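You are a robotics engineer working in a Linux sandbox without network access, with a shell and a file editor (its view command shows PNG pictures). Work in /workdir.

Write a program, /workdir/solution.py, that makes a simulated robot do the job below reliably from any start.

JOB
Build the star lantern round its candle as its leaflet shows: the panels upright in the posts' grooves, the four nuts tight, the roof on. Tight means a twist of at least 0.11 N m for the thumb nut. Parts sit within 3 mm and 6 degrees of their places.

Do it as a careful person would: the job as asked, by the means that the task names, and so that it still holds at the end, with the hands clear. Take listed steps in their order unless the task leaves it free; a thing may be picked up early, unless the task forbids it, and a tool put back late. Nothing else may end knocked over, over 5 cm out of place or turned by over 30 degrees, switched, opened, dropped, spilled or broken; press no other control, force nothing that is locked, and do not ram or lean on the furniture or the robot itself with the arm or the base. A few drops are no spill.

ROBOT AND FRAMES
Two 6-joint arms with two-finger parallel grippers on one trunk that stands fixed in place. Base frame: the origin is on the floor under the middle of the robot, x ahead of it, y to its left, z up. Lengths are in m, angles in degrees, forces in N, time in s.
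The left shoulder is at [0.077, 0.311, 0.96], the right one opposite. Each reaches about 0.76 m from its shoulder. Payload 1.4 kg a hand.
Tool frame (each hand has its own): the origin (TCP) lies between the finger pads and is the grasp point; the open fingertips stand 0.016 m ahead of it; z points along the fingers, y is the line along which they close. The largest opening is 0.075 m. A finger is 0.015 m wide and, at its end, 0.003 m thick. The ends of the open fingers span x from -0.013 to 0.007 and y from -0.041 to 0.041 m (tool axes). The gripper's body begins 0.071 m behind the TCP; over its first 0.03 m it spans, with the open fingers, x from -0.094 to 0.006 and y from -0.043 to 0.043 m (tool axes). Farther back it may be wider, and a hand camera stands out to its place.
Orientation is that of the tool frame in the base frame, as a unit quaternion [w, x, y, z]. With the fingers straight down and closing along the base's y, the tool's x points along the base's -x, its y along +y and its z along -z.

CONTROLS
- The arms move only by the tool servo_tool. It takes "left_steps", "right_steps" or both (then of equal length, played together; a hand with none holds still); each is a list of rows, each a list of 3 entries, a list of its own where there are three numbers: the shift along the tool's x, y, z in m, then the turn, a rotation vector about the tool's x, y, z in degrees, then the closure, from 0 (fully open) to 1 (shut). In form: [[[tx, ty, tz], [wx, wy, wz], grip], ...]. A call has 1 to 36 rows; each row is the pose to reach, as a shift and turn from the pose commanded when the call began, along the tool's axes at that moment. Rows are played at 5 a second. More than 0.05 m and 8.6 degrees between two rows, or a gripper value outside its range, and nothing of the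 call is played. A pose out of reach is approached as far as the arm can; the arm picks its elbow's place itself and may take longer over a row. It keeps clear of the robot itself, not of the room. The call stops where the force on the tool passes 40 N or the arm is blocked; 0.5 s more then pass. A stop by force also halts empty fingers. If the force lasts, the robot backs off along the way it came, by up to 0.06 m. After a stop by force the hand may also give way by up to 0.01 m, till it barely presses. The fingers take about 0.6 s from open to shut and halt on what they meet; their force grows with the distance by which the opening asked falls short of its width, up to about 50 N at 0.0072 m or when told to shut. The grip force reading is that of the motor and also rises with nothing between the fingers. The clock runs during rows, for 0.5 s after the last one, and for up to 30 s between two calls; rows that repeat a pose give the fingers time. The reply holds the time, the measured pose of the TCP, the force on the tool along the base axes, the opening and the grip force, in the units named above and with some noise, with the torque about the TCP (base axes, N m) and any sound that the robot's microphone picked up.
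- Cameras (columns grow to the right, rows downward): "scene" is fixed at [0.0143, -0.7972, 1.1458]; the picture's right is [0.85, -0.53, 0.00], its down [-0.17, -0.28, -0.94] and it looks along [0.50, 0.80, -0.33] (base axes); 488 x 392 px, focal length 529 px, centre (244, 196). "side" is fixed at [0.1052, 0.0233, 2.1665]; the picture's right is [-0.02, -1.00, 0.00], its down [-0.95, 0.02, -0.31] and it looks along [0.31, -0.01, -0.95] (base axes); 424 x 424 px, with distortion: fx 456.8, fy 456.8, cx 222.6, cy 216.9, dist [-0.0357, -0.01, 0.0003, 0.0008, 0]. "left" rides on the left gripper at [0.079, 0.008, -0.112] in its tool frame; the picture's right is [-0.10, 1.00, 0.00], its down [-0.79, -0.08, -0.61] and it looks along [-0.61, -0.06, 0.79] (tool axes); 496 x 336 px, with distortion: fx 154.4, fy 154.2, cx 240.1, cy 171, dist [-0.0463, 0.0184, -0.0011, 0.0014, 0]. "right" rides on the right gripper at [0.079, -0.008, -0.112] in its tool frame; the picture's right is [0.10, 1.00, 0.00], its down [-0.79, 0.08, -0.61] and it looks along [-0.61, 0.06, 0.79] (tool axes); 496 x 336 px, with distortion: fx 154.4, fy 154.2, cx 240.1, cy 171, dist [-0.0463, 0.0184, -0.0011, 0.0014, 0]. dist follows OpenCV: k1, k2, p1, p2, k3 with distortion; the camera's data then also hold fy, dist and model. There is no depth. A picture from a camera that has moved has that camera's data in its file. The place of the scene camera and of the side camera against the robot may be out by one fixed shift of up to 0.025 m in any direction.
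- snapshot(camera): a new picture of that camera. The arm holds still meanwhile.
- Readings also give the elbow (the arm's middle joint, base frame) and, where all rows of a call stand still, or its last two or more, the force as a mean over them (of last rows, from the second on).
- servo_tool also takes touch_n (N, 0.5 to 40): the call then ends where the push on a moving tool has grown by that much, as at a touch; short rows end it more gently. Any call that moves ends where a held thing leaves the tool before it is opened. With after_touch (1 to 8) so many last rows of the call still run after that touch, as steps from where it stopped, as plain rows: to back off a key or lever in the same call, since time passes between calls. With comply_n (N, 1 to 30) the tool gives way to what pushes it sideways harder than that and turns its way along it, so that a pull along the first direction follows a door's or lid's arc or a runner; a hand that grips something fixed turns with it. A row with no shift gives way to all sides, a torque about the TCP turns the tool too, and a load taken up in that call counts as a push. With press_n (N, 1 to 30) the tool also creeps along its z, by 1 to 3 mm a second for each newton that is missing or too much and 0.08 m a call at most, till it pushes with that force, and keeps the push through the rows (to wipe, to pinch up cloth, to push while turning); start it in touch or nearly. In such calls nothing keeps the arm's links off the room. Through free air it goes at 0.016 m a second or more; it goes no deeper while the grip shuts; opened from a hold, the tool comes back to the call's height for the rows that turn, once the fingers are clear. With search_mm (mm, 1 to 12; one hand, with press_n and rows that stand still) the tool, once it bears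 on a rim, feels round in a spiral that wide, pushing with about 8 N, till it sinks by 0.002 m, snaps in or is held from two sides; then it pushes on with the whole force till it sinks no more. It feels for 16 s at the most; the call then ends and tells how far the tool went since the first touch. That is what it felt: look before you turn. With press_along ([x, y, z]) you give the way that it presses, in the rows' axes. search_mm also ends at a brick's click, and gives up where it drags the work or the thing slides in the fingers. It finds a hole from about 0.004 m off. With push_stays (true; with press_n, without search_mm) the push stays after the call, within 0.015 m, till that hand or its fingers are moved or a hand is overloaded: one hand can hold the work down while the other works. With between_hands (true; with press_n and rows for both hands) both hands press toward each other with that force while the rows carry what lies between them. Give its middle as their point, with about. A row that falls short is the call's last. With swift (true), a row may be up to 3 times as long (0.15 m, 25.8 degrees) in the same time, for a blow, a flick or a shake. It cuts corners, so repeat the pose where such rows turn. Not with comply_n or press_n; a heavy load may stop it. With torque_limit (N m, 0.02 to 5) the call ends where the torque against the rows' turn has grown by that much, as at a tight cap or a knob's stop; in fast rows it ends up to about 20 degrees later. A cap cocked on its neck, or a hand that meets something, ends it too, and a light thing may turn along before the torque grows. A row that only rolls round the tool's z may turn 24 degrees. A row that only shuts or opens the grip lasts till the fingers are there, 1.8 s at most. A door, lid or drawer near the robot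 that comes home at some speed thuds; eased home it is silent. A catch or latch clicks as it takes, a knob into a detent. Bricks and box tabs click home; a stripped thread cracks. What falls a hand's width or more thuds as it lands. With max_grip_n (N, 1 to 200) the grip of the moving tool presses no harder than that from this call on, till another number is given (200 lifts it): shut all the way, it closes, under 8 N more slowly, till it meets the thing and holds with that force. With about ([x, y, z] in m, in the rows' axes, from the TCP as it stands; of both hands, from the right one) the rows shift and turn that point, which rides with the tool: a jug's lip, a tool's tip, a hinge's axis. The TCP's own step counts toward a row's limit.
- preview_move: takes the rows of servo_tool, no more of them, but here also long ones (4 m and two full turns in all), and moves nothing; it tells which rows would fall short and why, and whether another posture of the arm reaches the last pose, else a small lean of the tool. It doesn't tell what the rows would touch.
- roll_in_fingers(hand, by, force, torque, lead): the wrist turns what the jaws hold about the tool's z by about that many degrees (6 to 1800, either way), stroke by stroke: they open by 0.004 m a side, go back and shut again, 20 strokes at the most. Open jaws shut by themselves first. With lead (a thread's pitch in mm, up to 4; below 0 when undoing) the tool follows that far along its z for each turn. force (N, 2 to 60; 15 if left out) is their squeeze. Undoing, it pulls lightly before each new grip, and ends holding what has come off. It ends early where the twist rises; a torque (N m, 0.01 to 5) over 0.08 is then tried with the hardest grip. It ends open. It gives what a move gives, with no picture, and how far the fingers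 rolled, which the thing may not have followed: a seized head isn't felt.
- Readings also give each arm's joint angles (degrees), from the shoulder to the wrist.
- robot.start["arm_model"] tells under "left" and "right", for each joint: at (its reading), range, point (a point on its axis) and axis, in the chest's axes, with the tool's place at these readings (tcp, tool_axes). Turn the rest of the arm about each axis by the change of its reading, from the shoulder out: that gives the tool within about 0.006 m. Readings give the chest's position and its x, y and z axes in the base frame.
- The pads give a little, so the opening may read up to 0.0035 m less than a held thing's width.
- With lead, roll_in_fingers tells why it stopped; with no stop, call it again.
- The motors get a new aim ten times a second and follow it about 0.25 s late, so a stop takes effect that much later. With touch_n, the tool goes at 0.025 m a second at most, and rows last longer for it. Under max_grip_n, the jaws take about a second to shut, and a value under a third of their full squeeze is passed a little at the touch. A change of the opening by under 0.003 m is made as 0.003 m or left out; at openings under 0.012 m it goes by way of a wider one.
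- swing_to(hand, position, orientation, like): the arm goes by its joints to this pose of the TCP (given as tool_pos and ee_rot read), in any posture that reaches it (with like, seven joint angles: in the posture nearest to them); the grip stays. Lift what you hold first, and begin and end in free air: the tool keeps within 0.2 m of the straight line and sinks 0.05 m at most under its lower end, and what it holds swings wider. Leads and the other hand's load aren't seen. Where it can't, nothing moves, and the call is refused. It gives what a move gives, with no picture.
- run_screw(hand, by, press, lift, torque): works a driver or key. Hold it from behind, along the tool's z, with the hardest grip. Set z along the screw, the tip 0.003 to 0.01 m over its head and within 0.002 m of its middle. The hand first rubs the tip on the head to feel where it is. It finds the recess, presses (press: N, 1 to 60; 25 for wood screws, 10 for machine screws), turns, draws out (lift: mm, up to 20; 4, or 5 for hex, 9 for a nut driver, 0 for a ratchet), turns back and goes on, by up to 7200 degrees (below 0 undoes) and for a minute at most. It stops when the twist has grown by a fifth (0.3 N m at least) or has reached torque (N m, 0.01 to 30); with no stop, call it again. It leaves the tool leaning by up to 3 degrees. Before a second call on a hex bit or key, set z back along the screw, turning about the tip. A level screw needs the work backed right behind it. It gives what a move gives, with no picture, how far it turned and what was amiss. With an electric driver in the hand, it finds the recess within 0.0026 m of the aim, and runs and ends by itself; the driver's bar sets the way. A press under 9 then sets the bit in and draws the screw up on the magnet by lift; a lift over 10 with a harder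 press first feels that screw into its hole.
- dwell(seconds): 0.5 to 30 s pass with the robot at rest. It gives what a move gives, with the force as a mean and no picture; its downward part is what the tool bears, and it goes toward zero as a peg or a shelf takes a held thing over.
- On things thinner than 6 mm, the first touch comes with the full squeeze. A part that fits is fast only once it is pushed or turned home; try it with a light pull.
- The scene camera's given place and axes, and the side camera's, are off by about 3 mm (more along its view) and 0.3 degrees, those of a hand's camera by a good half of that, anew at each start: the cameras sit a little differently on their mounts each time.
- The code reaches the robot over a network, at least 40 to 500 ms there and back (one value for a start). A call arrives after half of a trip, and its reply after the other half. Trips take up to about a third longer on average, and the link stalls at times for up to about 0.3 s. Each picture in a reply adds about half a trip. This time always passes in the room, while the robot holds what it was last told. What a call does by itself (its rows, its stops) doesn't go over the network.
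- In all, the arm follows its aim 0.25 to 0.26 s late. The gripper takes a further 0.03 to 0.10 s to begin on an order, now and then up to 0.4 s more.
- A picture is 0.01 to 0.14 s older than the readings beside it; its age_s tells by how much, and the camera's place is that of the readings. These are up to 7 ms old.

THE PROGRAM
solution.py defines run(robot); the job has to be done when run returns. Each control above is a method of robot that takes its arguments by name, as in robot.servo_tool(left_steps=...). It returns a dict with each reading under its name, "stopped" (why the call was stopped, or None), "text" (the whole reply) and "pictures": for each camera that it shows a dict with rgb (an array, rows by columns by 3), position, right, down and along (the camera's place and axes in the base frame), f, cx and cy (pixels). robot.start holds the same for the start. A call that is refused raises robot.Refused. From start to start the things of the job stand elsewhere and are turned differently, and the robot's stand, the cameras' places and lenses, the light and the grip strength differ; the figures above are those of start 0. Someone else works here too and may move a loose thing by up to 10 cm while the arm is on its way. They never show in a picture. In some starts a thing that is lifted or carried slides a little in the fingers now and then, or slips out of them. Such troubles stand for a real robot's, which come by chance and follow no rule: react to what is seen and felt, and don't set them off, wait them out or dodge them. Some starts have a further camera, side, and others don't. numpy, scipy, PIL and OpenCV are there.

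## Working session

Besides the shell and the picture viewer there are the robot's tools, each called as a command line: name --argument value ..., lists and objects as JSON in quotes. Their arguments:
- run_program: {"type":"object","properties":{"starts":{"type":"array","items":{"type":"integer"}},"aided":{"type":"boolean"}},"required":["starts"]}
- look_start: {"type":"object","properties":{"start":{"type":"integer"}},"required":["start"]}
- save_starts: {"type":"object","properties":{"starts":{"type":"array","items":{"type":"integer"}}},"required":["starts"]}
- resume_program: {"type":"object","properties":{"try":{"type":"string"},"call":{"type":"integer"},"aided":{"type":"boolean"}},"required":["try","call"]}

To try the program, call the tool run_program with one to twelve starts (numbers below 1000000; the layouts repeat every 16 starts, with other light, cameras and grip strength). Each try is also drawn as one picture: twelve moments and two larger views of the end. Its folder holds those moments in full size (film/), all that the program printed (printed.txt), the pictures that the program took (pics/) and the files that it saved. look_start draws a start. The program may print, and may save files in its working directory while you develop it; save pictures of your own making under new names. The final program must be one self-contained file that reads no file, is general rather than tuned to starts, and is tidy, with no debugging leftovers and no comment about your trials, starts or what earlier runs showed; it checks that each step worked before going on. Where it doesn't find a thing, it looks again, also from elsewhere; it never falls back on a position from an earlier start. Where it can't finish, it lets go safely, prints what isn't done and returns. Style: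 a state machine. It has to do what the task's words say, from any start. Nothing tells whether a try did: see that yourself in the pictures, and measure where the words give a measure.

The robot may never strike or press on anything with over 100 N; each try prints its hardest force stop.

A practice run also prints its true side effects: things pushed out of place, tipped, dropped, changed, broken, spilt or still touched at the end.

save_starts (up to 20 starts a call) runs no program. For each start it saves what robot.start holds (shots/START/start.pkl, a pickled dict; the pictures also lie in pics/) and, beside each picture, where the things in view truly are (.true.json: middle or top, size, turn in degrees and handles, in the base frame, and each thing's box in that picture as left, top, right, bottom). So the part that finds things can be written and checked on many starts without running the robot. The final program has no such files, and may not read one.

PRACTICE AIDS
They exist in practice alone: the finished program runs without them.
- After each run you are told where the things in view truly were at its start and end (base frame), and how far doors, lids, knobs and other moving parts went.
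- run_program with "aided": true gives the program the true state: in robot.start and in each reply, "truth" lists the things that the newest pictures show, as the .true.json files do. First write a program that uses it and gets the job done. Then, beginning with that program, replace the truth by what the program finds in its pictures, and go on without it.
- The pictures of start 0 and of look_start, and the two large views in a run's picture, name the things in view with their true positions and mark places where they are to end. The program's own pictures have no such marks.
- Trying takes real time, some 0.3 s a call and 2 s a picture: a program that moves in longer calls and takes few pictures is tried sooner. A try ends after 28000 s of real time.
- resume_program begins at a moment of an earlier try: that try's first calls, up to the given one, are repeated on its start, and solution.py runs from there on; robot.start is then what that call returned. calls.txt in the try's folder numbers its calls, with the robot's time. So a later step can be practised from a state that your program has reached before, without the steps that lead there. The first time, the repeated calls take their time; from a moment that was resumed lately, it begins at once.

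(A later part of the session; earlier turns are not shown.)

```bash
mkdir -p /workdir/src /workdir/exp; cd /workdir; cat > exp/base0.py <<'E'
import numpy as np, time, pickle, os, sys
from scipy.spatial.transform import Rotation as Ro
np.set_printoptions(precision=4,suppress=True,linewidth=160)
def pose_of(r,h):
    q=r[h+'_ee_rot']
    return np.array(r[h+'_tool_pos'],float),Ro.from_quat([q[1],q[2],q[3],q[0]]).as_matrix()
def orient(az,tilt,roll=0):
    R0=np.diag([-1.,1,-1])
    return Ro.from_euler('z',az,degrees=True).as_matrix()@Ro.from_euler('y',-tilt,degrees=True).as_matrix()@R0@Ro.from_euler('z',roll,degrees=True).as_matrix()
class Rig:
    def __init__(s,robot):
        s.robot=robot; s.r=dict(robot.start); s.grip={'left':0,'right':0}; s.log=[]
        s.cmd={h:pose_of(s.r,h) for h in('left','right')}
    def call(s,name,**k):
        t=time.time()
        r=getattr(s.robot,name)(**k)
        s.r.update(r); s.log.append((name,k,r,time.time()-t,dict(s.cmd)))
        return r
    def move(s,h,p,R,step=0.03,turn=7,grip=None,hold=1,**k):
        if grip is not None: s.grip[h]=grip
        p0,R0=s.cmd[h]; p=np.array(p,float)
        d=R0.T@(p-p0); w=Ro.from_matrix(R0.T@R).as_rotvec(degrees=True)
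        n=int(max(1,np.ceil(np.linalg.norm(d)/step),np.ceil(np.linalg.norm(w)/turn)))
        rows=[[(d*i/n).tolist(),(w*i/n).tolist(),s.grip[h]] for i in list(range(1,n+1))+[n]*hold]
        s.cmd[h]=(p,R)
        r=s.call('servo_tool',**{h+'_steps':rows},**k)
        pm,Rm=pose_of(r,h)
        print(h,'to',p,'err mm',(pm-p)*1e3,'rot',Ro.from_matrix(Rm@R.T).as_rotvec(degrees=True).round(2),r['stopped'],r[h+'_contact_force'],r[h+'_finger_gap'],list(r['pictures']),'%.1fs'%s.log[-1][3])
        return r
    def snap(s,c):
        r=s.call('snapshot',camera=c); return r
    def save(s):
        pickle.dump((dict(s.robot.start),s.log),open('log.pkl','wb'))
E
cat > exp/e1.py <<'E'
def run(robot):
    g=Rig(robot)
    print(os.getcwd(),os.listdir('.'),[a for a in dir(robot) if not a.startswith('_')])
    print(robot.start.get('truth'))
    try:
        r=g.move('right',[0.42,-0.06,0.93],orient(30,20)); print(r['text']); print({k:v for k,v in r.items() if k not in('pictures','text','truth')})
        r=g.snap('right'); print(r['text'][:1500],g.log[-1][3]); print(list(r))
        g.move('right',[0.50,0.0,0.90],orient(30,25)); g.snap('right')
        g.move('right',[0.50,0.0,0.90],orient(0,10)); g.snap('right')
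        g.move('right',[0.45,-0.2,0.88],orient(0,10)); g.snap('right')
        g.move('right',[0.55,-0.27,0.82],orient(0,20)); g.snap('right')
        g.move('right',[0.424,-0.239,0.83],orient(0,10)); g.snap('right')
        g.move('right',[0.438,-0.31,0.80],orient(0,10)); g.snap('right')
        g.move('right',[0.438,-0.31,0.765],orient(0,10)); g.snap('right')
        g.move('right',[0.438,-0.31,0.9],orient(0,10)); g.snap('right')
        g.move('left',[0.42,0.3,0.92],orient(0,20)); g.snap('left')
        g.move('left',[0.465,0.21,0.87],orient(0,20)); g.snap('left')
        g.move('left',[0.465,0.32,0.87],orient(0,20)); g.snap('left')
        g.move('left',[0.55,0.32,0.87],orient(0,20)); g.snap('left')
        g.move('left',[0.33,0.25,0.87],orient(0,10)); g.snap('left')
        g.move('left',[0.326,0.25,0.785],orient(0,10)); g.snap('left')
        g.move('left',[0.33,0.25,0.92],orient(0,10)); g.snap('left')
        g.snap('scene')
    finally:
        g.save()
E
cat exp/base0.py exp/e1.py > solution.py
```

```text
(no output)
```

run_program --starts '[2]' --aided true

```text
start 2: the program ran to its end; ended at 38 s after 33 calls; force stops 0; side effects: none; picture: runs/003_start2/film.png
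truly, at the start (base frame, m): lantern base middle [0.505, 0.02, 0.807], turned -90.0 degrees; candle cup middle [0.326, 0.25, 0.757], turned -21.0 degrees; battery candle middle [0.615, 0.444, 0.756], turned 9.0 degrees; grooved post middle [0.465, 0.21, 0.791], turned -90.0 degrees; star panel middle [0.464, 0.32, 0.793], turned -90.0 degrees; grooved post middle [0.465, 0.15, 0.791], turned 0.0 degrees; star panel middle [0.506, 0.32, 0.793], turned -90.0 degrees; grooved post middle [0.54, 0.21, 0.791], turned -90.0 degrees; star panel middle [0.548, 0.32, 0.793], turned -90.0 degrees; grooved post middle [0.54, 0.15, 0.791], turned -180.0 degrees; star panel middle [0.59, 0.32, 0.793], turned -90.0 degrees; top frame middle [0.555, -0.27, 0.762], turned -90.0 degrees; lantern roof middle [0.424, -0.239, 0.771], turned 10.0 degrees; thumb nut middle [0.325, 0.122, 0.757], turned -109.0 degrees; thumb nut middle [0.438, -0.31, 0.757], turned 167.0 degrees; thumb nut middle [0.46, -0.075, 0.757], turned 167.0 degrees
truly, at the end (base frame, m): lantern base middle [0.505, 0.02, 0.807], turned -90.0 degrees; candle cup middle [0.326, 0.25, 0.757], turned -20.0 degrees; battery candle middle [0.615, 0.444, 0.756], turned 9.0 degrees; grooved post middle [0.465, 0.21, 0.791], turned -90.0 degrees; star panel middle [0.464, 0.32, 0.793], turned -90.0 degrees; grooved post middle [0.465, 0.15, 0.791], turned 0.0 degrees; star panel middle [0.506, 0.32, 0.793], turned -90.0 degrees; grooved post middle [0.54, 0.21, 0.791], turned -90.0 degrees; star panel middle [0.548, 0.32, 0.793], turned -90.0 degrees; grooved post middle [0.54, 0.15, 0.791], turned -180.0 degrees; star panel middle [0.59, 0.32, 0.793], turned -90.0 degrees; top frame middle [0.555, -0.27, 0.762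], turned -90.0 degrees; lantern roof middle [0.424, -0.239, 0.771], turned 10.0 degrees; thumb nut middle [0.325, 0.122, 0.757], turned -109.0 degrees; thumb nut middle [0.438, -0.31, 0.757], turned 167.0 degrees; thumb nut middle [0.46, -0.075, 0.757], turned 167.0 degrees
ct_force': [0.0, -0.1, 0.2], 'left_moment': [-0.01, 0.0, 0.01], 'left_finger_gap': 0.0749, 'left_grip_force': 0.1, 'left_joint angles': [-39.4, 4.6, 0.0, 102.2, 73.0, 90.8, -39.2], 'left_elbow': [0.092, 0.3259, 1.223], 'right_tool_pos': [0.4179, -0.0604, 0.9313], 'right_ee_rot': [0.166, -0.253, 0.952, 0.045], 'right_contact_force': [-2.6, -1.9, -0.3], 'right_moment': [0.0, 0.04, -0.02], 'right_finger_gap': 0.0749, 'right_grip_force': 0.1, 'right_joint angles': [33.9, 26.9, 0.0, 82.1, 51.2, 91.3, 4.0], 'right_elbow': [0.176, -0.2219, 1.1951], "right joints allow a turn about the tool's z of": [110.0, -120.0], 'chest position': [0.0001, 0.0, 0.9602], 'chest axes': [[1.0, 0.0, 0.0], [0.0, 1.0, 0.0], [0.0, 0.0, 1.0]]}
taken 1.201329231262207
['stopped', 'text', 'taken', 'truth', 'pictures']
right to [0.5 0.  0.9] err mm [-1.3 -2.3  1.8] rot [0.2  0.06 0.08] None [-3.8, -3.0, -1.1] 0.0749 [] 2.7s
right to [0.5 0.  0.9] err mm [0.  0.7 8.4] rot [ 2.58 -7.82 14.08] None [-0.1, 0.1, 0.6] 0.0749 [] 2.2s
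right to [ 0.45 -0.2   0.88] err mm [ 48.7  -8.1 -11.8] rot [ 1.63 -6.18 13.07] None [2.8, 0.7, 0.0] 0.0749 [] 3.8s
right to [ 0.55 -0.27  0.82] err mm [69.5 23.   4.2] rot [ 1.75 -6.87 13.26] None [10.1, 1.1, 0.8] 0.0749 [] 3.0s
right to [ 0.424 -0.239  0.83 ] err mm [ 65.2 -10.8 -14.7] rot [ 2.17 -6.3  13.45] None [2.7, -0.1, -0.9] 0.0749 [] 2.7s
right to [ 0.438 -0.31   0.8  ] err mm [ 84.1  -2.6 -11.9] rot [ 1.72 -6.75 13.3 ] None [-3.0, 0.5, -0.1] 0.0749 [] 2.4s
right to [ 0.438 -0.31   0.765] err mm [86.4 -0.4 14.7] rot [ 2.16 -6.65 13.58] None [-7.8, -0.6, 10.8] 0.0749 [] 4.4s
right to [ 0.438 -0.31   0.9  ] err mm [ 71.3  -4.8 -19.3] rot [ 2.29 -6.07 13.35] None [-0.4, 0.4, -1.3] 0.0749 [] 6.2s
left to [0.42 0.3  0.92] err mm [-4.2 -0.2  0.2] rot [-0.07  0.3  -0.25] None [-1.5, 1.1, 0.0] 0.0749 [] 3.6s
left to [0.465 0.21  0.87 ] err mm [-0.6  0.4  0.8] rot [ 0.04  0.3  -0.23] None [-2.9, 1.3, 0.2] 0.0749 [] 2.4s
left to [0.465 0.32  0.87 ] err mm [-1.8  0.1 -2.8] rot [0.32 0.3  0.17] None [0.6, -0.9, -0.3] 0.0749 [] 2.5s
left to [0.55 0.32 0.87] err mm [-1.1  2.   2.8] rot [ 0.36 -0.15 -0.05] None [-6.3, -0.5, -1.6] 0.0749 [] 2.2s
left to [0.33 0.25 0.87] err mm [ 2.1  0.9 -0.9] rot [-0.45 -0.33 -0.15] None [4.5, 0.9, 0.1] 0.0749 [] 3.4s
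left to [0.326 0.25  0.785] err mm [ 3.1 -0.5  3.6] rot [-0.45 -0.55 -0.15] None [1.2, 1.0, 1.2] 0.0749 [] 2.4s
left to [0.33 0.25 0.92] err mm [-1.6 -0.5 -1.9] rot [-0.33  0.36 -0.14] None [-1.0, 0.0, -2.0] 0.0749 [] 3.2s
```

```bash
cd /workdir; ls runs/003_start2 runs/003_start2/pics | head -70; head -c 600 runs/003_start2/printed.txt; echo; python3 -c "
import pickle
st,log=pickle.load(open('runs/003_start2/log.pkl','rb'))
for i in (0,4,5): print(log[i][2]['text'][:1500]); print(list(log[i][2]))
print(log[5][2]['truth'])
"; cat runs/003_start2/calls.txt | head
```

```text
runs/003_start2:
calls.txt
film
film.png
log.pkl
pics
printed.txt
solution.py

runs/003_start2/pics:
000_left.json
000_left.png
000_right.json
000_right.png
000_scene.json
000_scene.png
000_side.json
000_side.png
002_right.json
002_right.png
004_right.json
004_right.png
007_right.json
007_right.png
009_right.json
009_right.png
012_right.json
012_right.png
014_right.json
014_right.png
016_right.json
016_right.png
019_right.json
019_right.png
021_right.json
021_right.png
024_left.json
024_left.png
026_left.json
026_left.png
028_left.json
028_left.png
031_left.json
031_left.png
033_left.json
033_left.png
035_left.json
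035_left.png
038_left.json
038_left.png
039_scene.json
039_scene.png
/workdir/runs/003_start2 ['.link', 'solution.py', 'printed.txt', 'pics'] ['Refused', 'start']
[{'name': 'lantern base', 'centre': [0.505, 0.02, 0.807], 'size': [0.12, 0.12, 0.116], 'yaw': -90.0, 'tilt': 0, 'foot_top_z': [0.749, 0.865]}, {'name': 'candle cup', 'centre': [0.326, 0.25, 0.757], 'size': [0.04, 0.04, 0.016], 'yaw': -21.0, 'tilt': 0, 'foot_top_z': [0.749, 0.765]}, {'name': 'battery candle', 'centre': [0.615, 0.444, 0.756], 'size': [0.034, 0.034, 0.04], 'yaw': 9.0, 'tilt': 90, 'foot_top_z': [0.736, 0.777]}, {'name': 'grooved post', 'centre': [0.465, 0.21, 0.791], 'size': [0.02, 0.02, 
t: 2.3
left_tool_pos: [0.242, 0.4882, 0.9699]
left_ee_rot: [-0.003, -0.002, 1.0, 0.007]
left_contact_force: [0.0, -0.1, 0.2]
left_moment: [-0.01, 0.0, 0.01]
left_finger_gap: 0.0749
left_grip_force: 0.1
left_joint angles: [-39.4, 4.6, 0.0, 102.2, 73.0, 90.8, -39.2]
left_elbow: [0.092, 0.3259, 1.223]
right_tool_pos: [0.4179, -0.0604, 0.9313]
right_ee_rot: [0.166, -0.253, 0.952, 0.045]
right_contact_force: [-2.6, -1.9, -0.3]
right_moment: [0.0, 0.04, -0.02]
right_finger_gap: 0.0749
right_grip_force: 0.1
right_joint angles: [33.9, 26.9, 0.0, 82.1, 51.2, 91.3, 4.0]
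right_elbow: [0.176, -0.2219, 1.1951]
right joints allow a turn about the tool's z of: [110.0, -120.0]
chest position: [0.0001, 0.0, 0.9602]
chest axes: [[1.0, 0.0, 0.0], [0.0, 1.0, 0.0], [0.0, 0.0, 1.0]]
['stopped', 'text', 't', 'left_tool_pos', 'left_ee_rot', 'left_contact_force', 'left_moment', 'left_finger_gap', 'left_grip_force', 'left_joint angles', 'left_elbow', 'right_tool_pos', 'right_ee_rot', 'right_contact_force', 'right_moment', 'right_finger_gap', 'right_grip_force', 'right_joint angles', 'right_elbow', "right joints allow a turn about the tool's z of", 'chest position', 'chest axes', 'truth', 'pictures']
t: 6.5
left_tool_pos: [0.242, 0.4882, 0.9699]
left_ee_rot: [-0.003, -0.002, 1.0, 0.007]
left_contact_force: [0.2, 0.1, 0.0]
left_moment: [0.01, -0.02, 0.01]
left_finger_gap: 0.0749
left_grip_force: 0.0
left_joint angles: [-39.4, 4.6, 0.0, 102.2, 73.0, 90.8, -39.2]
left_elbow: [0.092, 0.3259, 1.223]
right_tool_pos: [0.5, 0.0007, 0.9084]
right_ee_rot: [0.154, -0.12, 0.98, 0.033]
right_contact_force: [-0.1, 0.1, 0.6]
right_moment: [0.04, 0.03, 0.03]
right_finger_gap: 0.0749
right_grip_force: 0.1
right_joint angles: [34.2, 67.0, 0.0, 16.4, 78.9, 94.6, 19.5]
right_elbow: [0.278, -0.1521, 1.0631]
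right hand out of reach, approached as far as the arm can: row 4 (row 4: the arm can't take that pose from this posture; short by 0.003 m and 8.0 degrees)
right joints allow a turn about the tool's z of: [10.0, 0.0]
chest position: [0.0001, 0.0, 0.9602]
chest axes: [[1.0, 0.0, 0.0], [0.0, 1.0, 0.0], [0.0, 0.0, 1.0]]
['stopped', 'text', 't', 'left_tool_pos', 'left_ee_rot', 'left_contact_force', 'left_moment', 'left_finger_gap', 'left_grip_force', 'left_joint angles', 'left_elbow', 'right_tool_pos', 'right_ee_rot', 'right_contact_force', 'right_moment', 'right_finger_gap', 'right_grip_force', 'right_joint angles', 'right_elbow', 'right hand out of reach, approached as far as the arm can', "right joints allow a turn about the tool's z of", 'chest position', 'chest axes', 'truth', 'pictures']
taken
['stopped', 'text', 'taken', 'truth', 'pictures']
[{'name': 'lantern base', 'centre': [0.505, 0.02, 0.807], 'size': [0.12, 0.12, 0.116], 'yaw': -90.0, 'tilt': 0, 'foot_top_z': [0.749, 0.865]}, {'name': 'candle cup', 'centre': [0.326, 0.25, 0.757], 'size': [0.04, 0.04, 0.016], 'yaw': -21.0, 'tilt': 0, 'foot_top_z': [0.749, 0.765]}, {'name': 'battery candle', 'centre': [0.615, 0.444, 0.756], 'size': [0.034, 0.034, 0.04], 'yaw': 9.0, 'tilt': 90, 'foot_top_z': [0.736, 0.777]}, {'name': 'grooved post', 'centre': [0.465, 0.21, 0.791], 'size': [0.02, 0.02, 0.085], 'yaw': -90.0, 'tilt': 0, 'foot_top_z': [0.749, 0.834]}, {'name': 'star panel', 'centre': [0.464, 0.32, 0.793], 'size': [0.072, 0.004, 0.08], 'yaw': -90.0, 'tilt': 3, 'foot_top_z': [0.753, 0.833]}, {'name': 'grooved post', 'centre': [0.465, 0.15, 0.791], 'size': [0.02, 0.02, 0.085], 'yaw': 0.0, 'tilt': 0, 'foot_top_z': [0.749, 0.834]}, {'name': 'star panel', 'centre': [0.506, 0.32, 0.793], 'size': [0.072, 0.004, 0.08], 'yaw': -90.0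, 'tilt': 3, 'foot_top_z': [0.753, 0.833]}, {'name': 'grooved post', 'centre': [0.54, 0.21, 0.791], 'size': [0.02, 0.02, 0.085], 'yaw': -90.0, 'tilt': 0, 'foot_top_z': [0.749, 0.834]}, {'name': 'star panel', 'centre': [0.548, 0.32, 0.793], 'size': [0.072, 0.004, 0.08], 'yaw': -90.0, 'tilt': 3, 'foot_top_z': [0.753, 0.833]}, {'name': 'grooved post', 'centre': [0.54, 0.15, 0.791], 'size': [0.02, 0.02, 0.085], 'yaw': -180.0, 'tilt': 0, 'foot_top_z': [0.749, 0.834]}, {'name': 'star panel', 'centre': [0.59, 0.32, 0.793], 'size': [0.072, 0.004, 0.08], 'yaw': -90.0, 'tilt': 3, 'foot_top_z': [0.753, 0.833]}, {'name': 'top frame', 'centre': [0.555, -0.27, 0.762], 'size': [0.12, 0.12, 0.008], 'yaw': -90.0, 'tilt': 0, 'foot_top_z': [0.758, 0.766]}, {'name': 'lantern roof', 'centre': [0.424, -0.239, 0.771], 'size': [0.062, 0.062, 0.044], 'yaw': 10.0, 'tilt': 0, 'foot_top_z': [0.749, 0.793]}, {'name': 'thumb nut', 'centre': [0.325, 0.122, 0.757], 'size': [0.018, 0.018, 0.016], 'yaw': -109.0, 'tilt': 0, 'foot_top_z': [0.749, 0.765]}, {'name': 'thumb nut', 'centre': [0.438, -0.31, 0.757], 'size': [0.018, 0.018, 0.016], 'yaw': 167.0, 'tilt': 0, 'foot_top_z': [0.749, 0.765]}, {'name': 'thumb nut', 'centre': [0.46, -0.075, 0.757], 'size': [0.018, 0.018, 0.016], 'yaw': 167.0, 'tilt': 0, 'foot_top_z': [0.749, 0.765]}]
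1 2.3 s servo_tool
2 2.6 s snapshot
3 4.5 s servo_tool
4 4.8 s snapshot
5 6.5 s servo_tool
6 6.8 s snapshot
7 9.3 s servo_tool
8 9.6 s snapshot
9 11.9 s servo_tool
10 12.2 s snapshot
```

View /workdir/runs/003_start2/film.png

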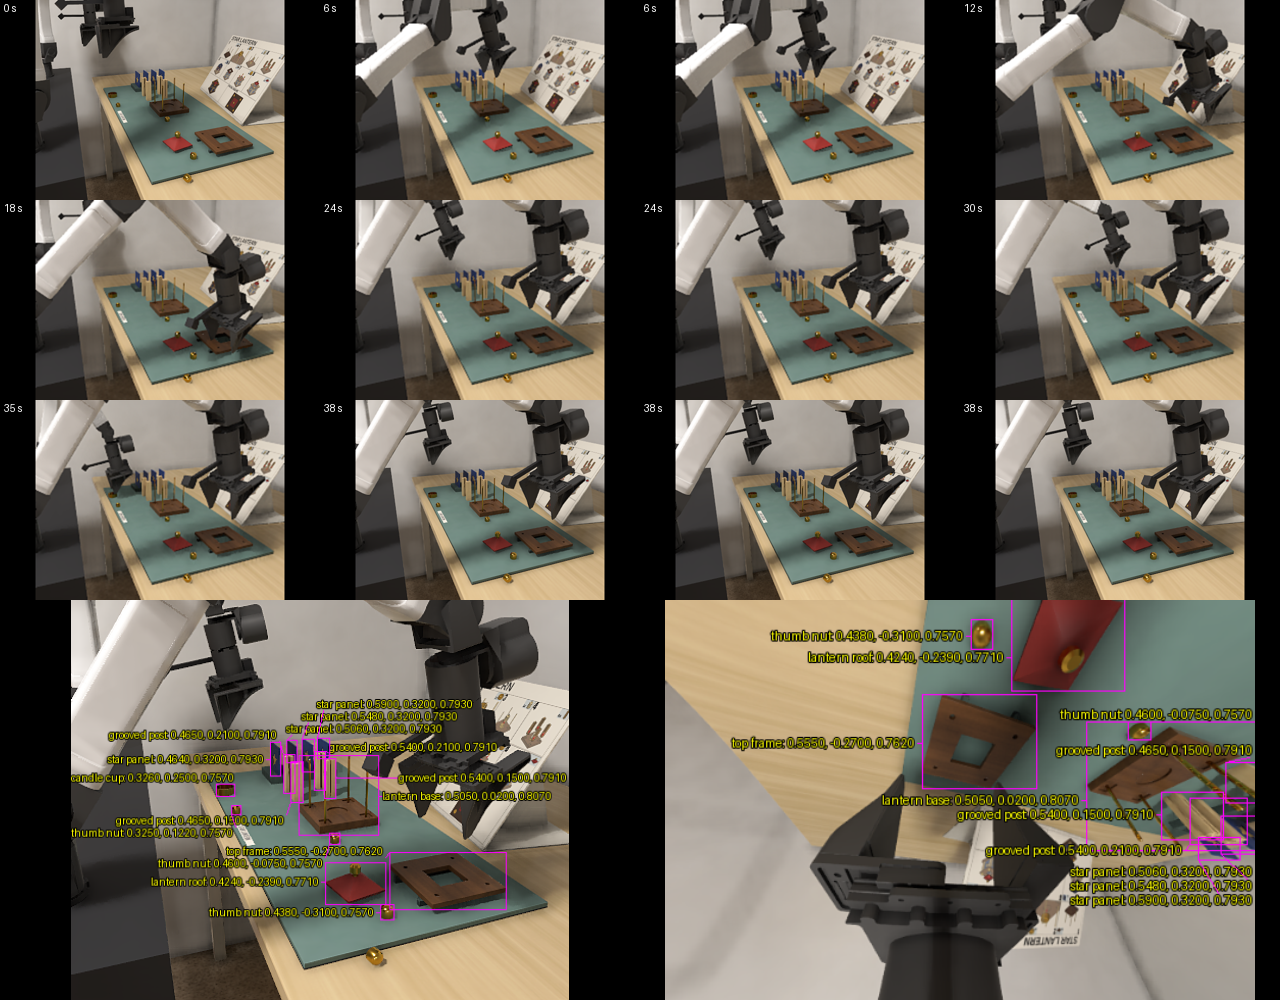

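```bash
cd /workdir; cat > tools/mont.py <<'E'
import sys
from PIL import Image,ImageDraw
# usage: mont.py out cols scale [crop=l,t,r,b] files...
a=sys.argv[1:];out=a[0];cols=int(a[1]);sc=float(a[2]);a=a[3:];crop=None
if a[0].startswith('crop='): crop=tuple(map(int,a[0][5:].split(',')));a=a[1:]
ims=[]
for f in a:
    im=Image.open(f).convert('RGB')
    if crop: im=im.crop(crop)
    im=im.resize((int(im.width*sc),int(im.height*sc)),Image.BICUBIC)
    ImageDraw.Draw(im).text((3,3),f.split('/')[-1][:-4],fill=(255,255,0)); ims.append(im)
w=max(i.width for i in ims);h=max(i.height for i in ims)
W=Image.new('RGB',(w*cols,h*((len(ims)+cols-1)//cols)))
for i,im in enumerate(ims): W.paste(im,(i%cols*w,i//cols*h))
W.save(out);print(W.size)
E
P=runs/003_start2/pics; python3 tools/mont.py view/a.png 2 2 $P/002_right.png $P/004_right.png $P/009_right.png $P/019_right.png;  python3 tools/mont.py view/b.png 2 2 $P/026_left.png $P/028_left.png $P/031_left.png $P/035_left.png
```

```text
(1984, 1344)
(1984, 1344)
```

View /workdir/view/a.png

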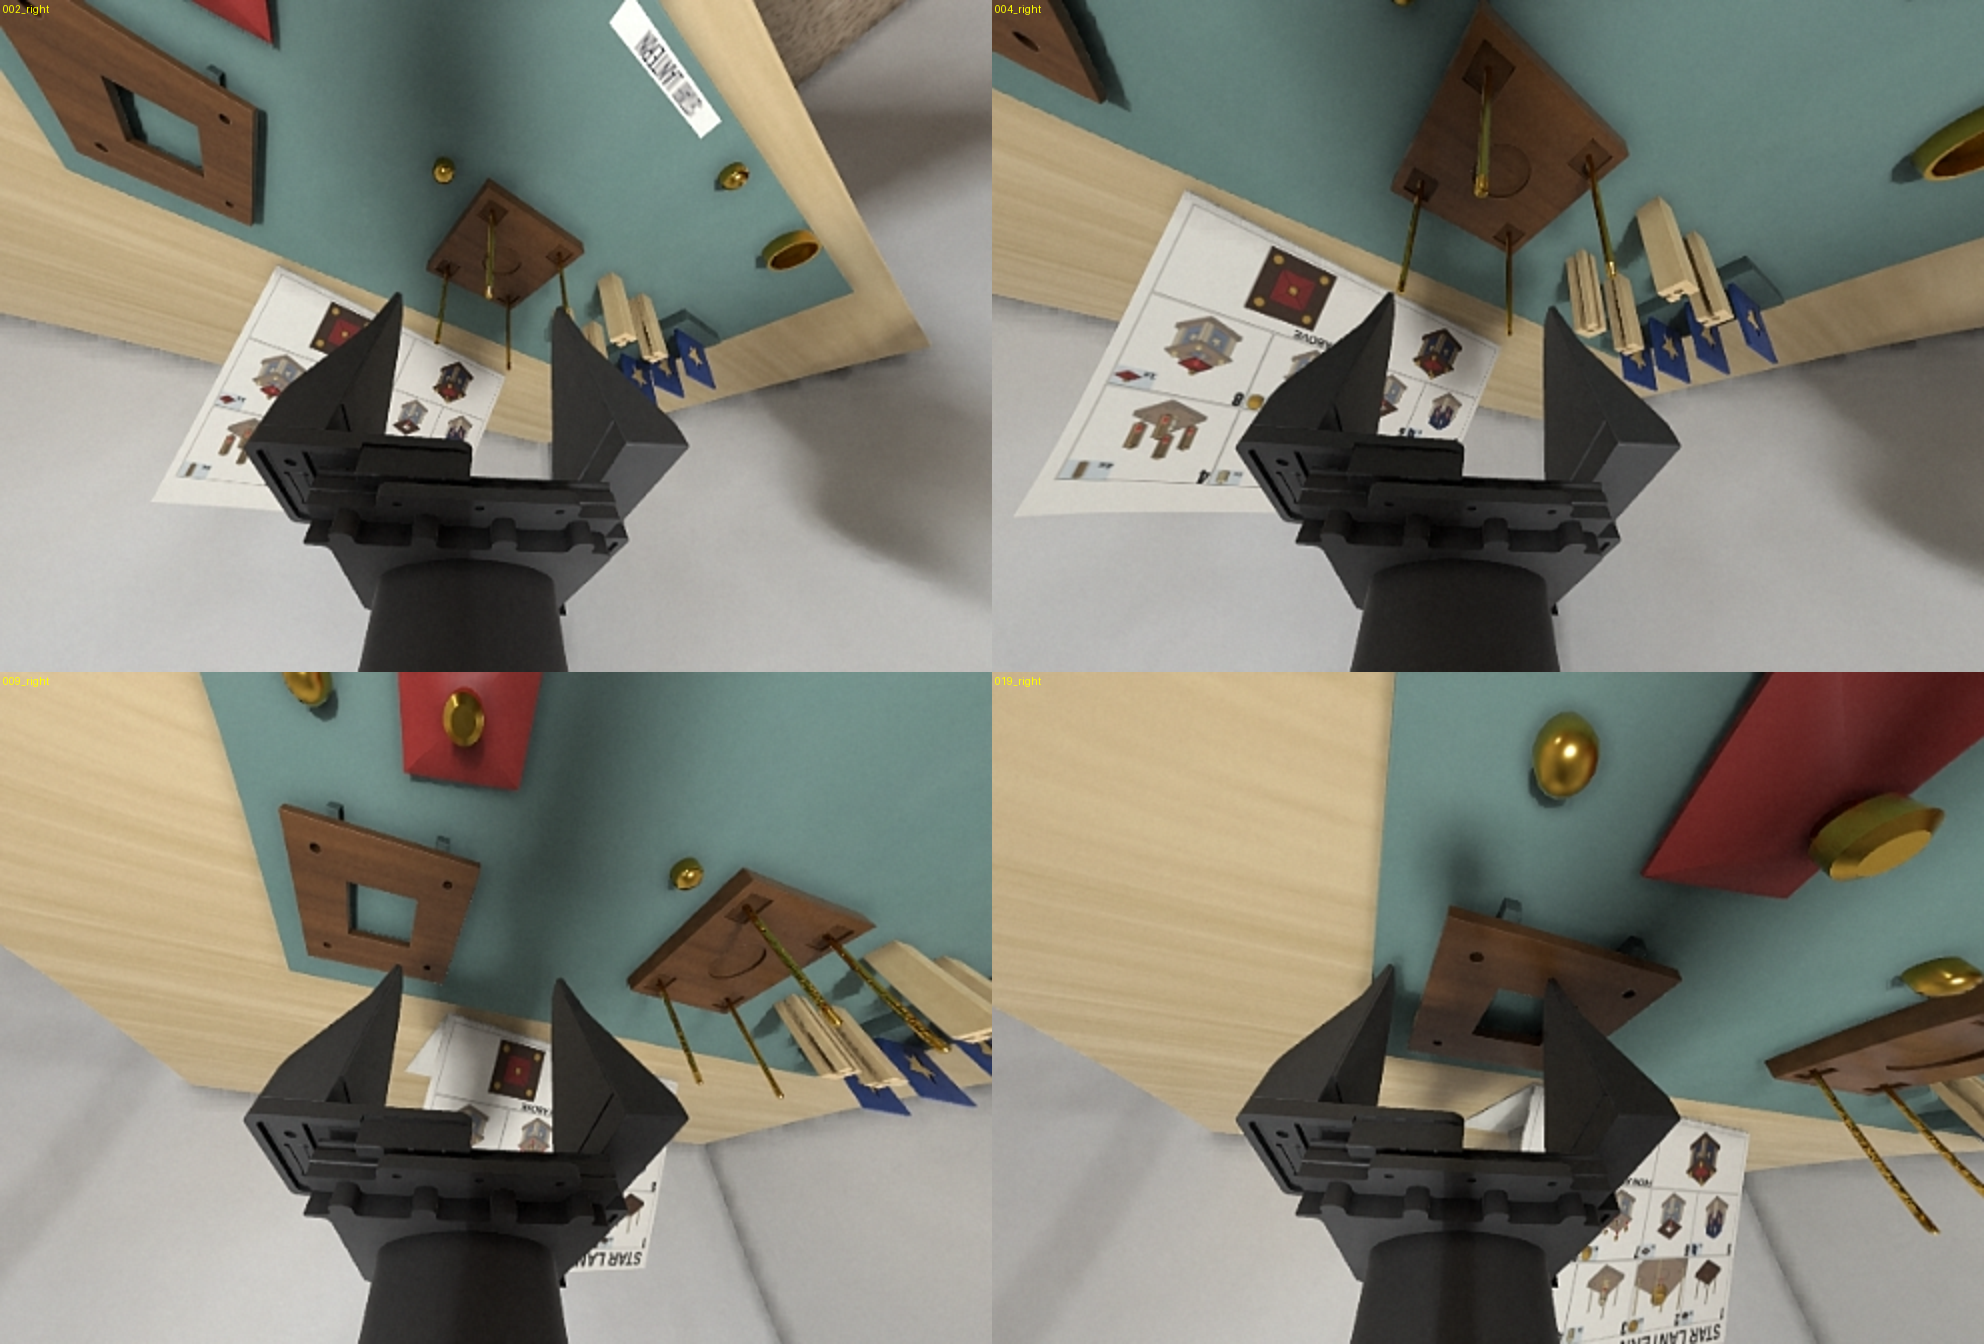

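View /workdir/view/b.png

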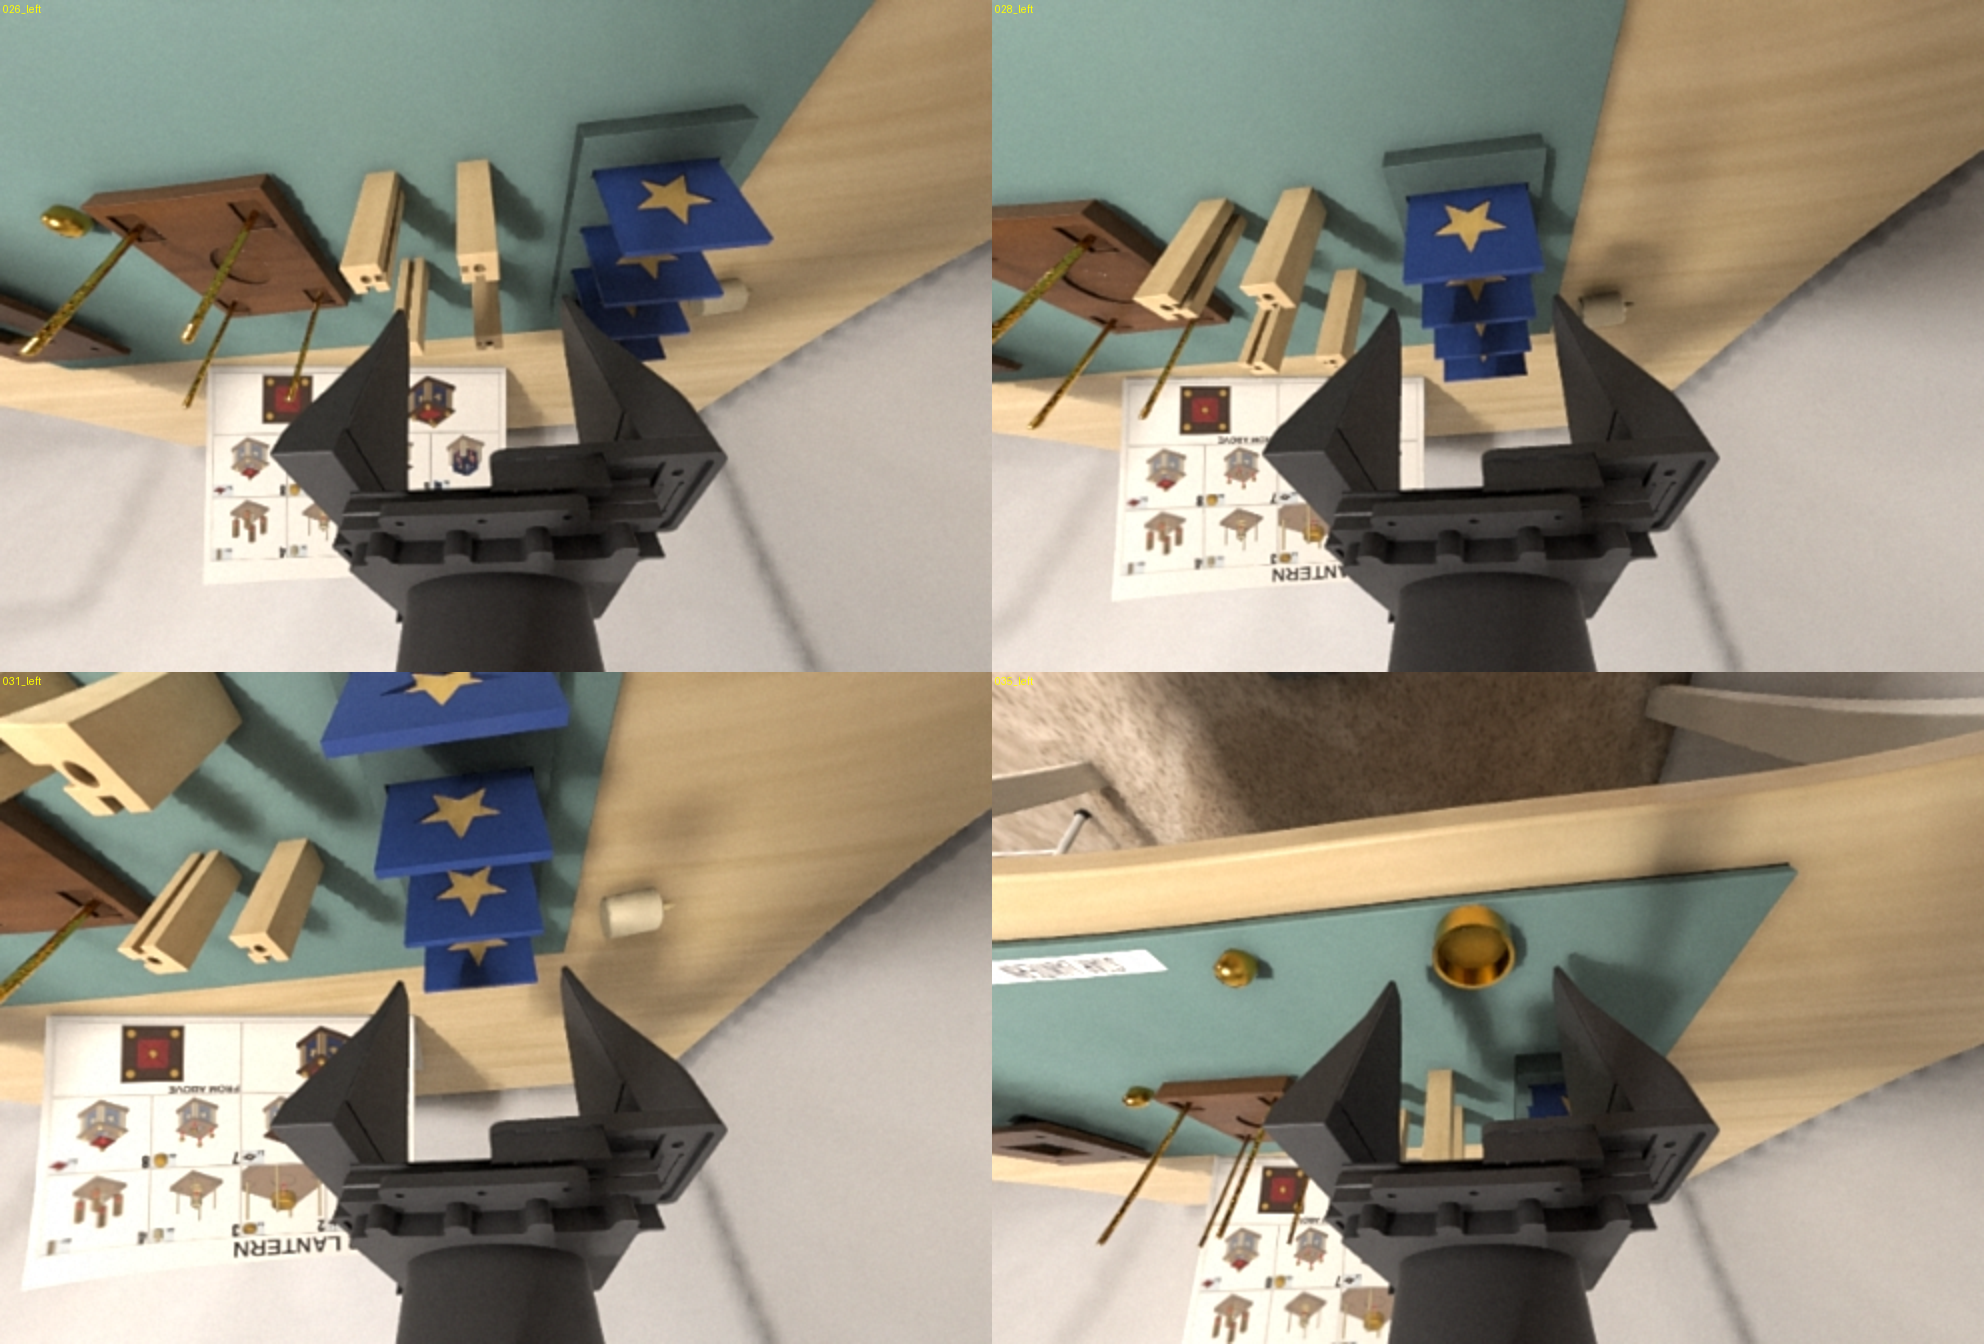

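```bash
cd /workdir; cat > exp/base0.py <<'E'
import numpy as np, time, pickle, os, sys
from scipy.spatial.transform import Rotation as Ro
np.set_printoptions(precision=4,suppress=True,linewidth=160)
def pose_of(r,h):
    q=r[h+'_ee_rot']
    return np.array(r[h+'_tool_pos'],float),Ro.from_quat([q[1],q[2],q[3],q[0]]).as_matrix()
def rx(a): c,s=np.cos(a),np.sin(a); return np.array([[1,0,0],[0,c,-s],[0,s,c]])
def ry(a): c,s=np.cos(a),np.sin(a); return np.array([[c,0,s],[0,1,0],[-s,0,c]])
def rz(a): c,s=np.cos(a),np.sin(a); return np.array([[c,-s,0],[s,c,0],[0,0,1]])
def orient(az,tilt,roll=0):
    return rz(np.radians(az))@ry(-np.radians(tilt))@np.diag([-1.,1,-1])@rz(np.radians(roll))
M=np.diag([1.,-1,1]); R0=np.array([[1.,0,0],[0,0,1],[0,-1,0]])
SH=np.array([0.06,-0.3,0.96]); L1=0.264; L2=np.hypot(.06,.245); A2=np.arctan2(.06,.245); L3=0.074; L4=0.1664; OFF=0.044
LIM=np.radians([[-148,173],[-88,118],[2,175],[-88,88],[2,178],[-118,118]])
def fk(h,q):
    R=rz(q[0]);p=SH+R@[.02,0,0]
    R=R@ry(q[1]);p=p+R@[0,0,L1]
    R=R@ry(q[2]);p=p+R@[-.06,0,.245]
    R=R@ry(q[3]);p=p+R@[0,0,L3]
    R=R@rx(q[4])@ry(q[5])@R0;p=p+R@[OFF,0,L4]
    return (M@p,M@R@M) if h=='left' else (p,R)
def ik(h,p,R):
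    p=np.array(p,float)
    if h=='left': p,R=M@p,M@R@M
    W=p-R@[OFF,0,L4]-SH
    q1=np.arctan2(W[1],W[0]); Rl=rz(-q1)@R; z=Rl[:,2]
    q5=np.arccos(np.clip(z[1],-1,1)); pit=np.arctan2(z[0],z[2])%(2*np.pi)
    Q=rx(-q5)@ry(-pit)@Rl@R0.T; q6=np.arctan2(Q[0,2],Q[0,0])
    u=np.hypot(W[0],W[1])-.02-L3*np.sin(pit); v=W[2]-L3*np.cos(pit)
    c=(u*u+v*v-L1*L1-L2*L2)/(2*L1*L2)
    if abs(c)>1: return None
    e=np.arccos(c); q2=np.arctan2(u,v)-np.arctan2(L2*np.sin(e),L1+L2*c)
    q=np.array([q1,q2,e+A2,pit-q2-e-A2,q5,q6])
    if (q<LIM[:,0]).any() or (q>LIM[:,1]).any(): return None
    return q
def qread(r,h): return np.radians(np.array(r[h+'_joint angles'])[[0,1,3,4,5,6]])
class Rig:
    def __init__(s,robot):
        s.robot=robot; s.r=dict(robot.start); s.grip={'left':0,'right':0}; s.log=[]
        s.cmd={h:pose_of(s.r,h) for h in('left','right')}
    def call(s,name,**k):
        t=time.time()
        r=getattr(s.robot,name)(**k)
        s.r.update(r); s.log.append((name,k,r,time.time()-t,dict(s.cmd)))
        return r
    def move(s,h,p,R,step=0.045,turn=8,grip=None,hold=0,joint=False,quiet=False,**k):
        if grip is not None: s.grip[h]=grip
        p0,Ra=s.cmd[h]; p=np.array(p,float)
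        q=ik(h,p,R)
        if q is None or q[2]<np.radians(22): print('UNREACHABLE',h,p); return None
        d=Ra.T@(p-p0); w=Ro.from_matrix(Ra.T@R).as_rotvec(degrees=True)
        n=int(max(1,np.ceil(np.linalg.norm(d)/step),np.ceil(np.linalg.norm(w)/turn)))
        rows=[[(d*i/n).tolist(),(w*i/n).tolist(),s.grip[h]] for i in list(range(1,n+1))+[n]*hold]
        if joint:
            q0=ik(h,p0,Ra); n=int(n*1.3)+1; rows=[]
            for i in list(range(1,n+1))+[n]*hold:
                pi,Ri=fk(h,q0+(q-q0)*i/n)
                rows.append([(Ra.T@(pi-p0)).tolist(),Ro.from_matrix(Ra.T@Ri).as_rotvec(degrees=True).tolist(),s.grip[h]])
        s.cmd[h]=(p,R)
        r=s.call('servo_tool',**{h+'_steps':rows},**k)
        pm,Rm=pose_of(r,h)
        extra=[a+':'+str(b) for a,b in r.items() if 'reach' in a or 'sound' in a or 'hear' in a]
        if not quiet: print(h,'to',p,'err mm',((pm-p)*1e3).round(1),'dq',np.degrees(qread(r,h)-q).round(2),r['stopped'],r[h+'_contact_force'],r[h+'_finger_gap'],extra)
        if r['stopped'] or any('reach' in e for e in extra): s.cmd[h]=(pm,Rm)
        return r
    def snap(s,c):
        r=s.call('snapshot',camera=c); return r
    def save(s):
        pickle.dump((dict(s.robot.start),s.log),open('log.pkl','wb'))
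E
cat > tools/t1.py <<'E'
exec(open('exp/base0.py').read())
st,log=pickle.load(open('runs/003_start2/log.pkl','rb'))
for l in log:
    if l[0]=='servo_tool':
        h='left' if 'left_steps' in l[1] else 'right'
        p,R=pose_of(l[2],h); q=qread(l[2],h); pf,Rf=fk(h,q)
        print(h,((pf-p)*1e3).round(1),Ro.from_matrix(Rf@R.T).as_rotvec(degrees=True).round(2),np.degrees(ik(h,p,R)-q).round(2))
E
python3 tools/t1.py
```

```text
right [0.  0.1 0. ] [ 0.05 -0.01 -0.09] [ 0.01  0.02 -0.02  0.04  0.01 -0.09]
right [0.3 0.6 0.6] [ 0.07 -0.2  -0.03] [-0.06  0.07 -0.05  0.18 -0.09 -0.05]Traceback (most recent call last):
  File "/workdir/tools/t1.py", line 7, in <module>
    print(h,((pf-p)*1e3).round(1),Ro.from_matrix(Rf@R.T).as_rotvec(degrees=True).round(2),np.degrees(ik(h,p,R)-q).round(2))
                                                                                                     ~~~~~~~~~^~
TypeError: unsupported operand type(s) for -: 'NoneType' and 'float'
```

```bash
cd /workdir; sed -i 's/np.degrees(ik(h,p,R)-q).round(2))/None if ik(h,p,R) is None else np.degrees(ik(h,p,R)-q).round(2))/' tools/t1.py; python3 tools/t1.py
cat > exp/e2.py <<'E'
def run(robot):
    g=Rig(robot)
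    def v(h,p,az,t,roll=0,**k):
        r=g.move(h,p,orient(az,t,roll),joint=True,**k)
        if r: g.snap(h)
    try:
        h='right'
        for a in [([.36,-.15,1.0],20,10),([.42,-.15,.98],20,30),([.5,-.1,.96],25,35),([.54,-.03,.93],30,40),([.54,0.02,.90],35,35),([.54,0.02,.92],35,35,50),([.54,0.02,.92],35,35,-50),
                  ([.47,-.1,.92],25,20,-90),([.47,-.1,.92],25,20,0),([.45,-.1,.92],25,15,90),([.5,-.25,.92],0,20,45),([.6,-.27,.86],0,30),([.58,-.27,.81],0,25),([.57,-.27,.82],0,45),([.5,-.25,.90],0,20,-45),
                  ([.44,-.239,.83],0,5),([.46,-.239,.83],0,35),([.44,-.31,.80],0,5),([.44,-.31,.78],0,35),([.44,-.39,.79],-10,10),([.35,-.3,.92],0,0),([.33,-.2,.9],20,0,60),([.42,-.12,.9],25,10)]:
            v(h,*a)
        p=np.array([.42,-.12,.9]);R=orient(25,10)
        for d in [(1,0,0),(1,0,0),(2,0,0),(2,0,0),(2,0,0),(-2,0,0),(-2,0,0),(-2,0,0),(-2,0,0),(-2,0,0),(0,2,0),(0,2,0),(0,2,0),(0,-2,0),(0,-2,0),(0,-2,0),(0,-2,0),(0,0,2),(0,0,2),(0,0,2),(0,0,2),(0,0,-2),(0,0,-2),(0,0,-2),(0,0,-2),(0,0,-2)]:
            p=p+np.array(d)*1e-3; g.move(h,p,R); g.snap(h)
        r=g.call('dwell',seconds=2); print(r['text']); g.snap(h)
        h='left'
        for a in [([.36,.25,1.0],-10,10),([.45,.2,.98],-15,30),([.52,.1,.94],-25,35),([.54,.02,.91],-30,35),([.54,.05,.93],-30,35,50),([.5,.15,.92],-20,20,-50),([.5,.17,.90],-15,15),([.53,.18,.87],-15,15),([.47,.2,.88],-15,5,80),([.47,.25,.9],-10,5,-80),
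                  ([.47,.32,.87],0,35),([.5,.32,.88],0,10,80),([.62,.44,.86],15,35),([.4,.3,.92],0,10),([.326,.25,.80],-10,5),([.325,.122,.78],-25,5),([.33,.15,.92],-25,5)]:
            v(h,*a)
        v('right',[.36,-.05,.9],45,10)
        v('left',[.33,.12,.92],-60,40)
        g.snap('right'); g.snap('scene'); g.snap('side')
    finally:
        g.save()
E
cat exp/base0.py exp/e2.py > solution.py
```

```text
right [0.  0.1 0. ] [ 0.05 -0.01 -0.09] [ 0.01  0.02 -0.02  0.04  0.01 -0.09]
right [0.3 0.6 0.6] [ 0.07 -0.2  -0.03] [-0.06  0.07 -0.05  0.18 -0.09 -0.05]
right [0.3 0.1 0.3] [ 0.13 -0.11  0.04] None
right [-0.4  0.3 -0.2] [0.03 0.09 0.11] [-0.03 -0.02 -0.02 -0.05  0.06  0.06]
right [0.  0.3 0.1] [ 0.01 -0.07  0.03] [-0.03  0.08 -0.15  0.14  0.01 -0.01]
right [ 0.  -0.5 -0.4] [-0.09 -0.02  0.03] [ 0.03 -0.03 -0.05  0.09 -0.07  0.08]
right [-0.2  0.3 -0.4] [0.1  0.08 0.05] [ 0.   -0.07  0.03 -0.05  0.1   0.02]
right [ 0.3 -0.3  0.2] [ 0.01 -0.06 -0.17] [ 0.03  0.01  0.02  0.05 -0.03 -0.14]
right [-0.3  0.1 -0.2] [-0.01 -0.02  0.06] [-0.02  0.07 -0.18  0.12 -0.    0.04]
left [-0.3 -0.2 -0.6] [-0.05  0.1  -0.01] [-0.01 -0.04 -0.07  0.01  0.04 -0.02]
left [-0.2  0.2 -0.3] [-0.05  0.06 -0.06] [ 0.06 -0.01 -0.04  0.01  0.1   0.09]
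left [-0.2 -0.1 -0.4] [ 0.02  0.09 -0.12] [-0.01 -0.06  0.01 -0.04  0.01  0.1 ]
left [ 0.4 -0.1 -0.1] [ 0.07 -0.05 -0.06] [-0.04 -0.04  0.04  0.06 -0.06  0.05]
left [-0.3 -0.3 -0.3] [ 0.09  0.15 -0.06] [-0.1  -0.13  0.07 -0.11 -0.06 -0.02]
left [-0.   0.1 -0.2] [ 0.04 -0.03  0.05] [ 0.   -0.01 -0.05  0.07 -0.06 -0.04]
left [-0.1 -0.2 -0.3] [ 0.08 -0.06 -0.06] [-0.1   0.04 -0.12  0.12 -0.1  -0.03]
```

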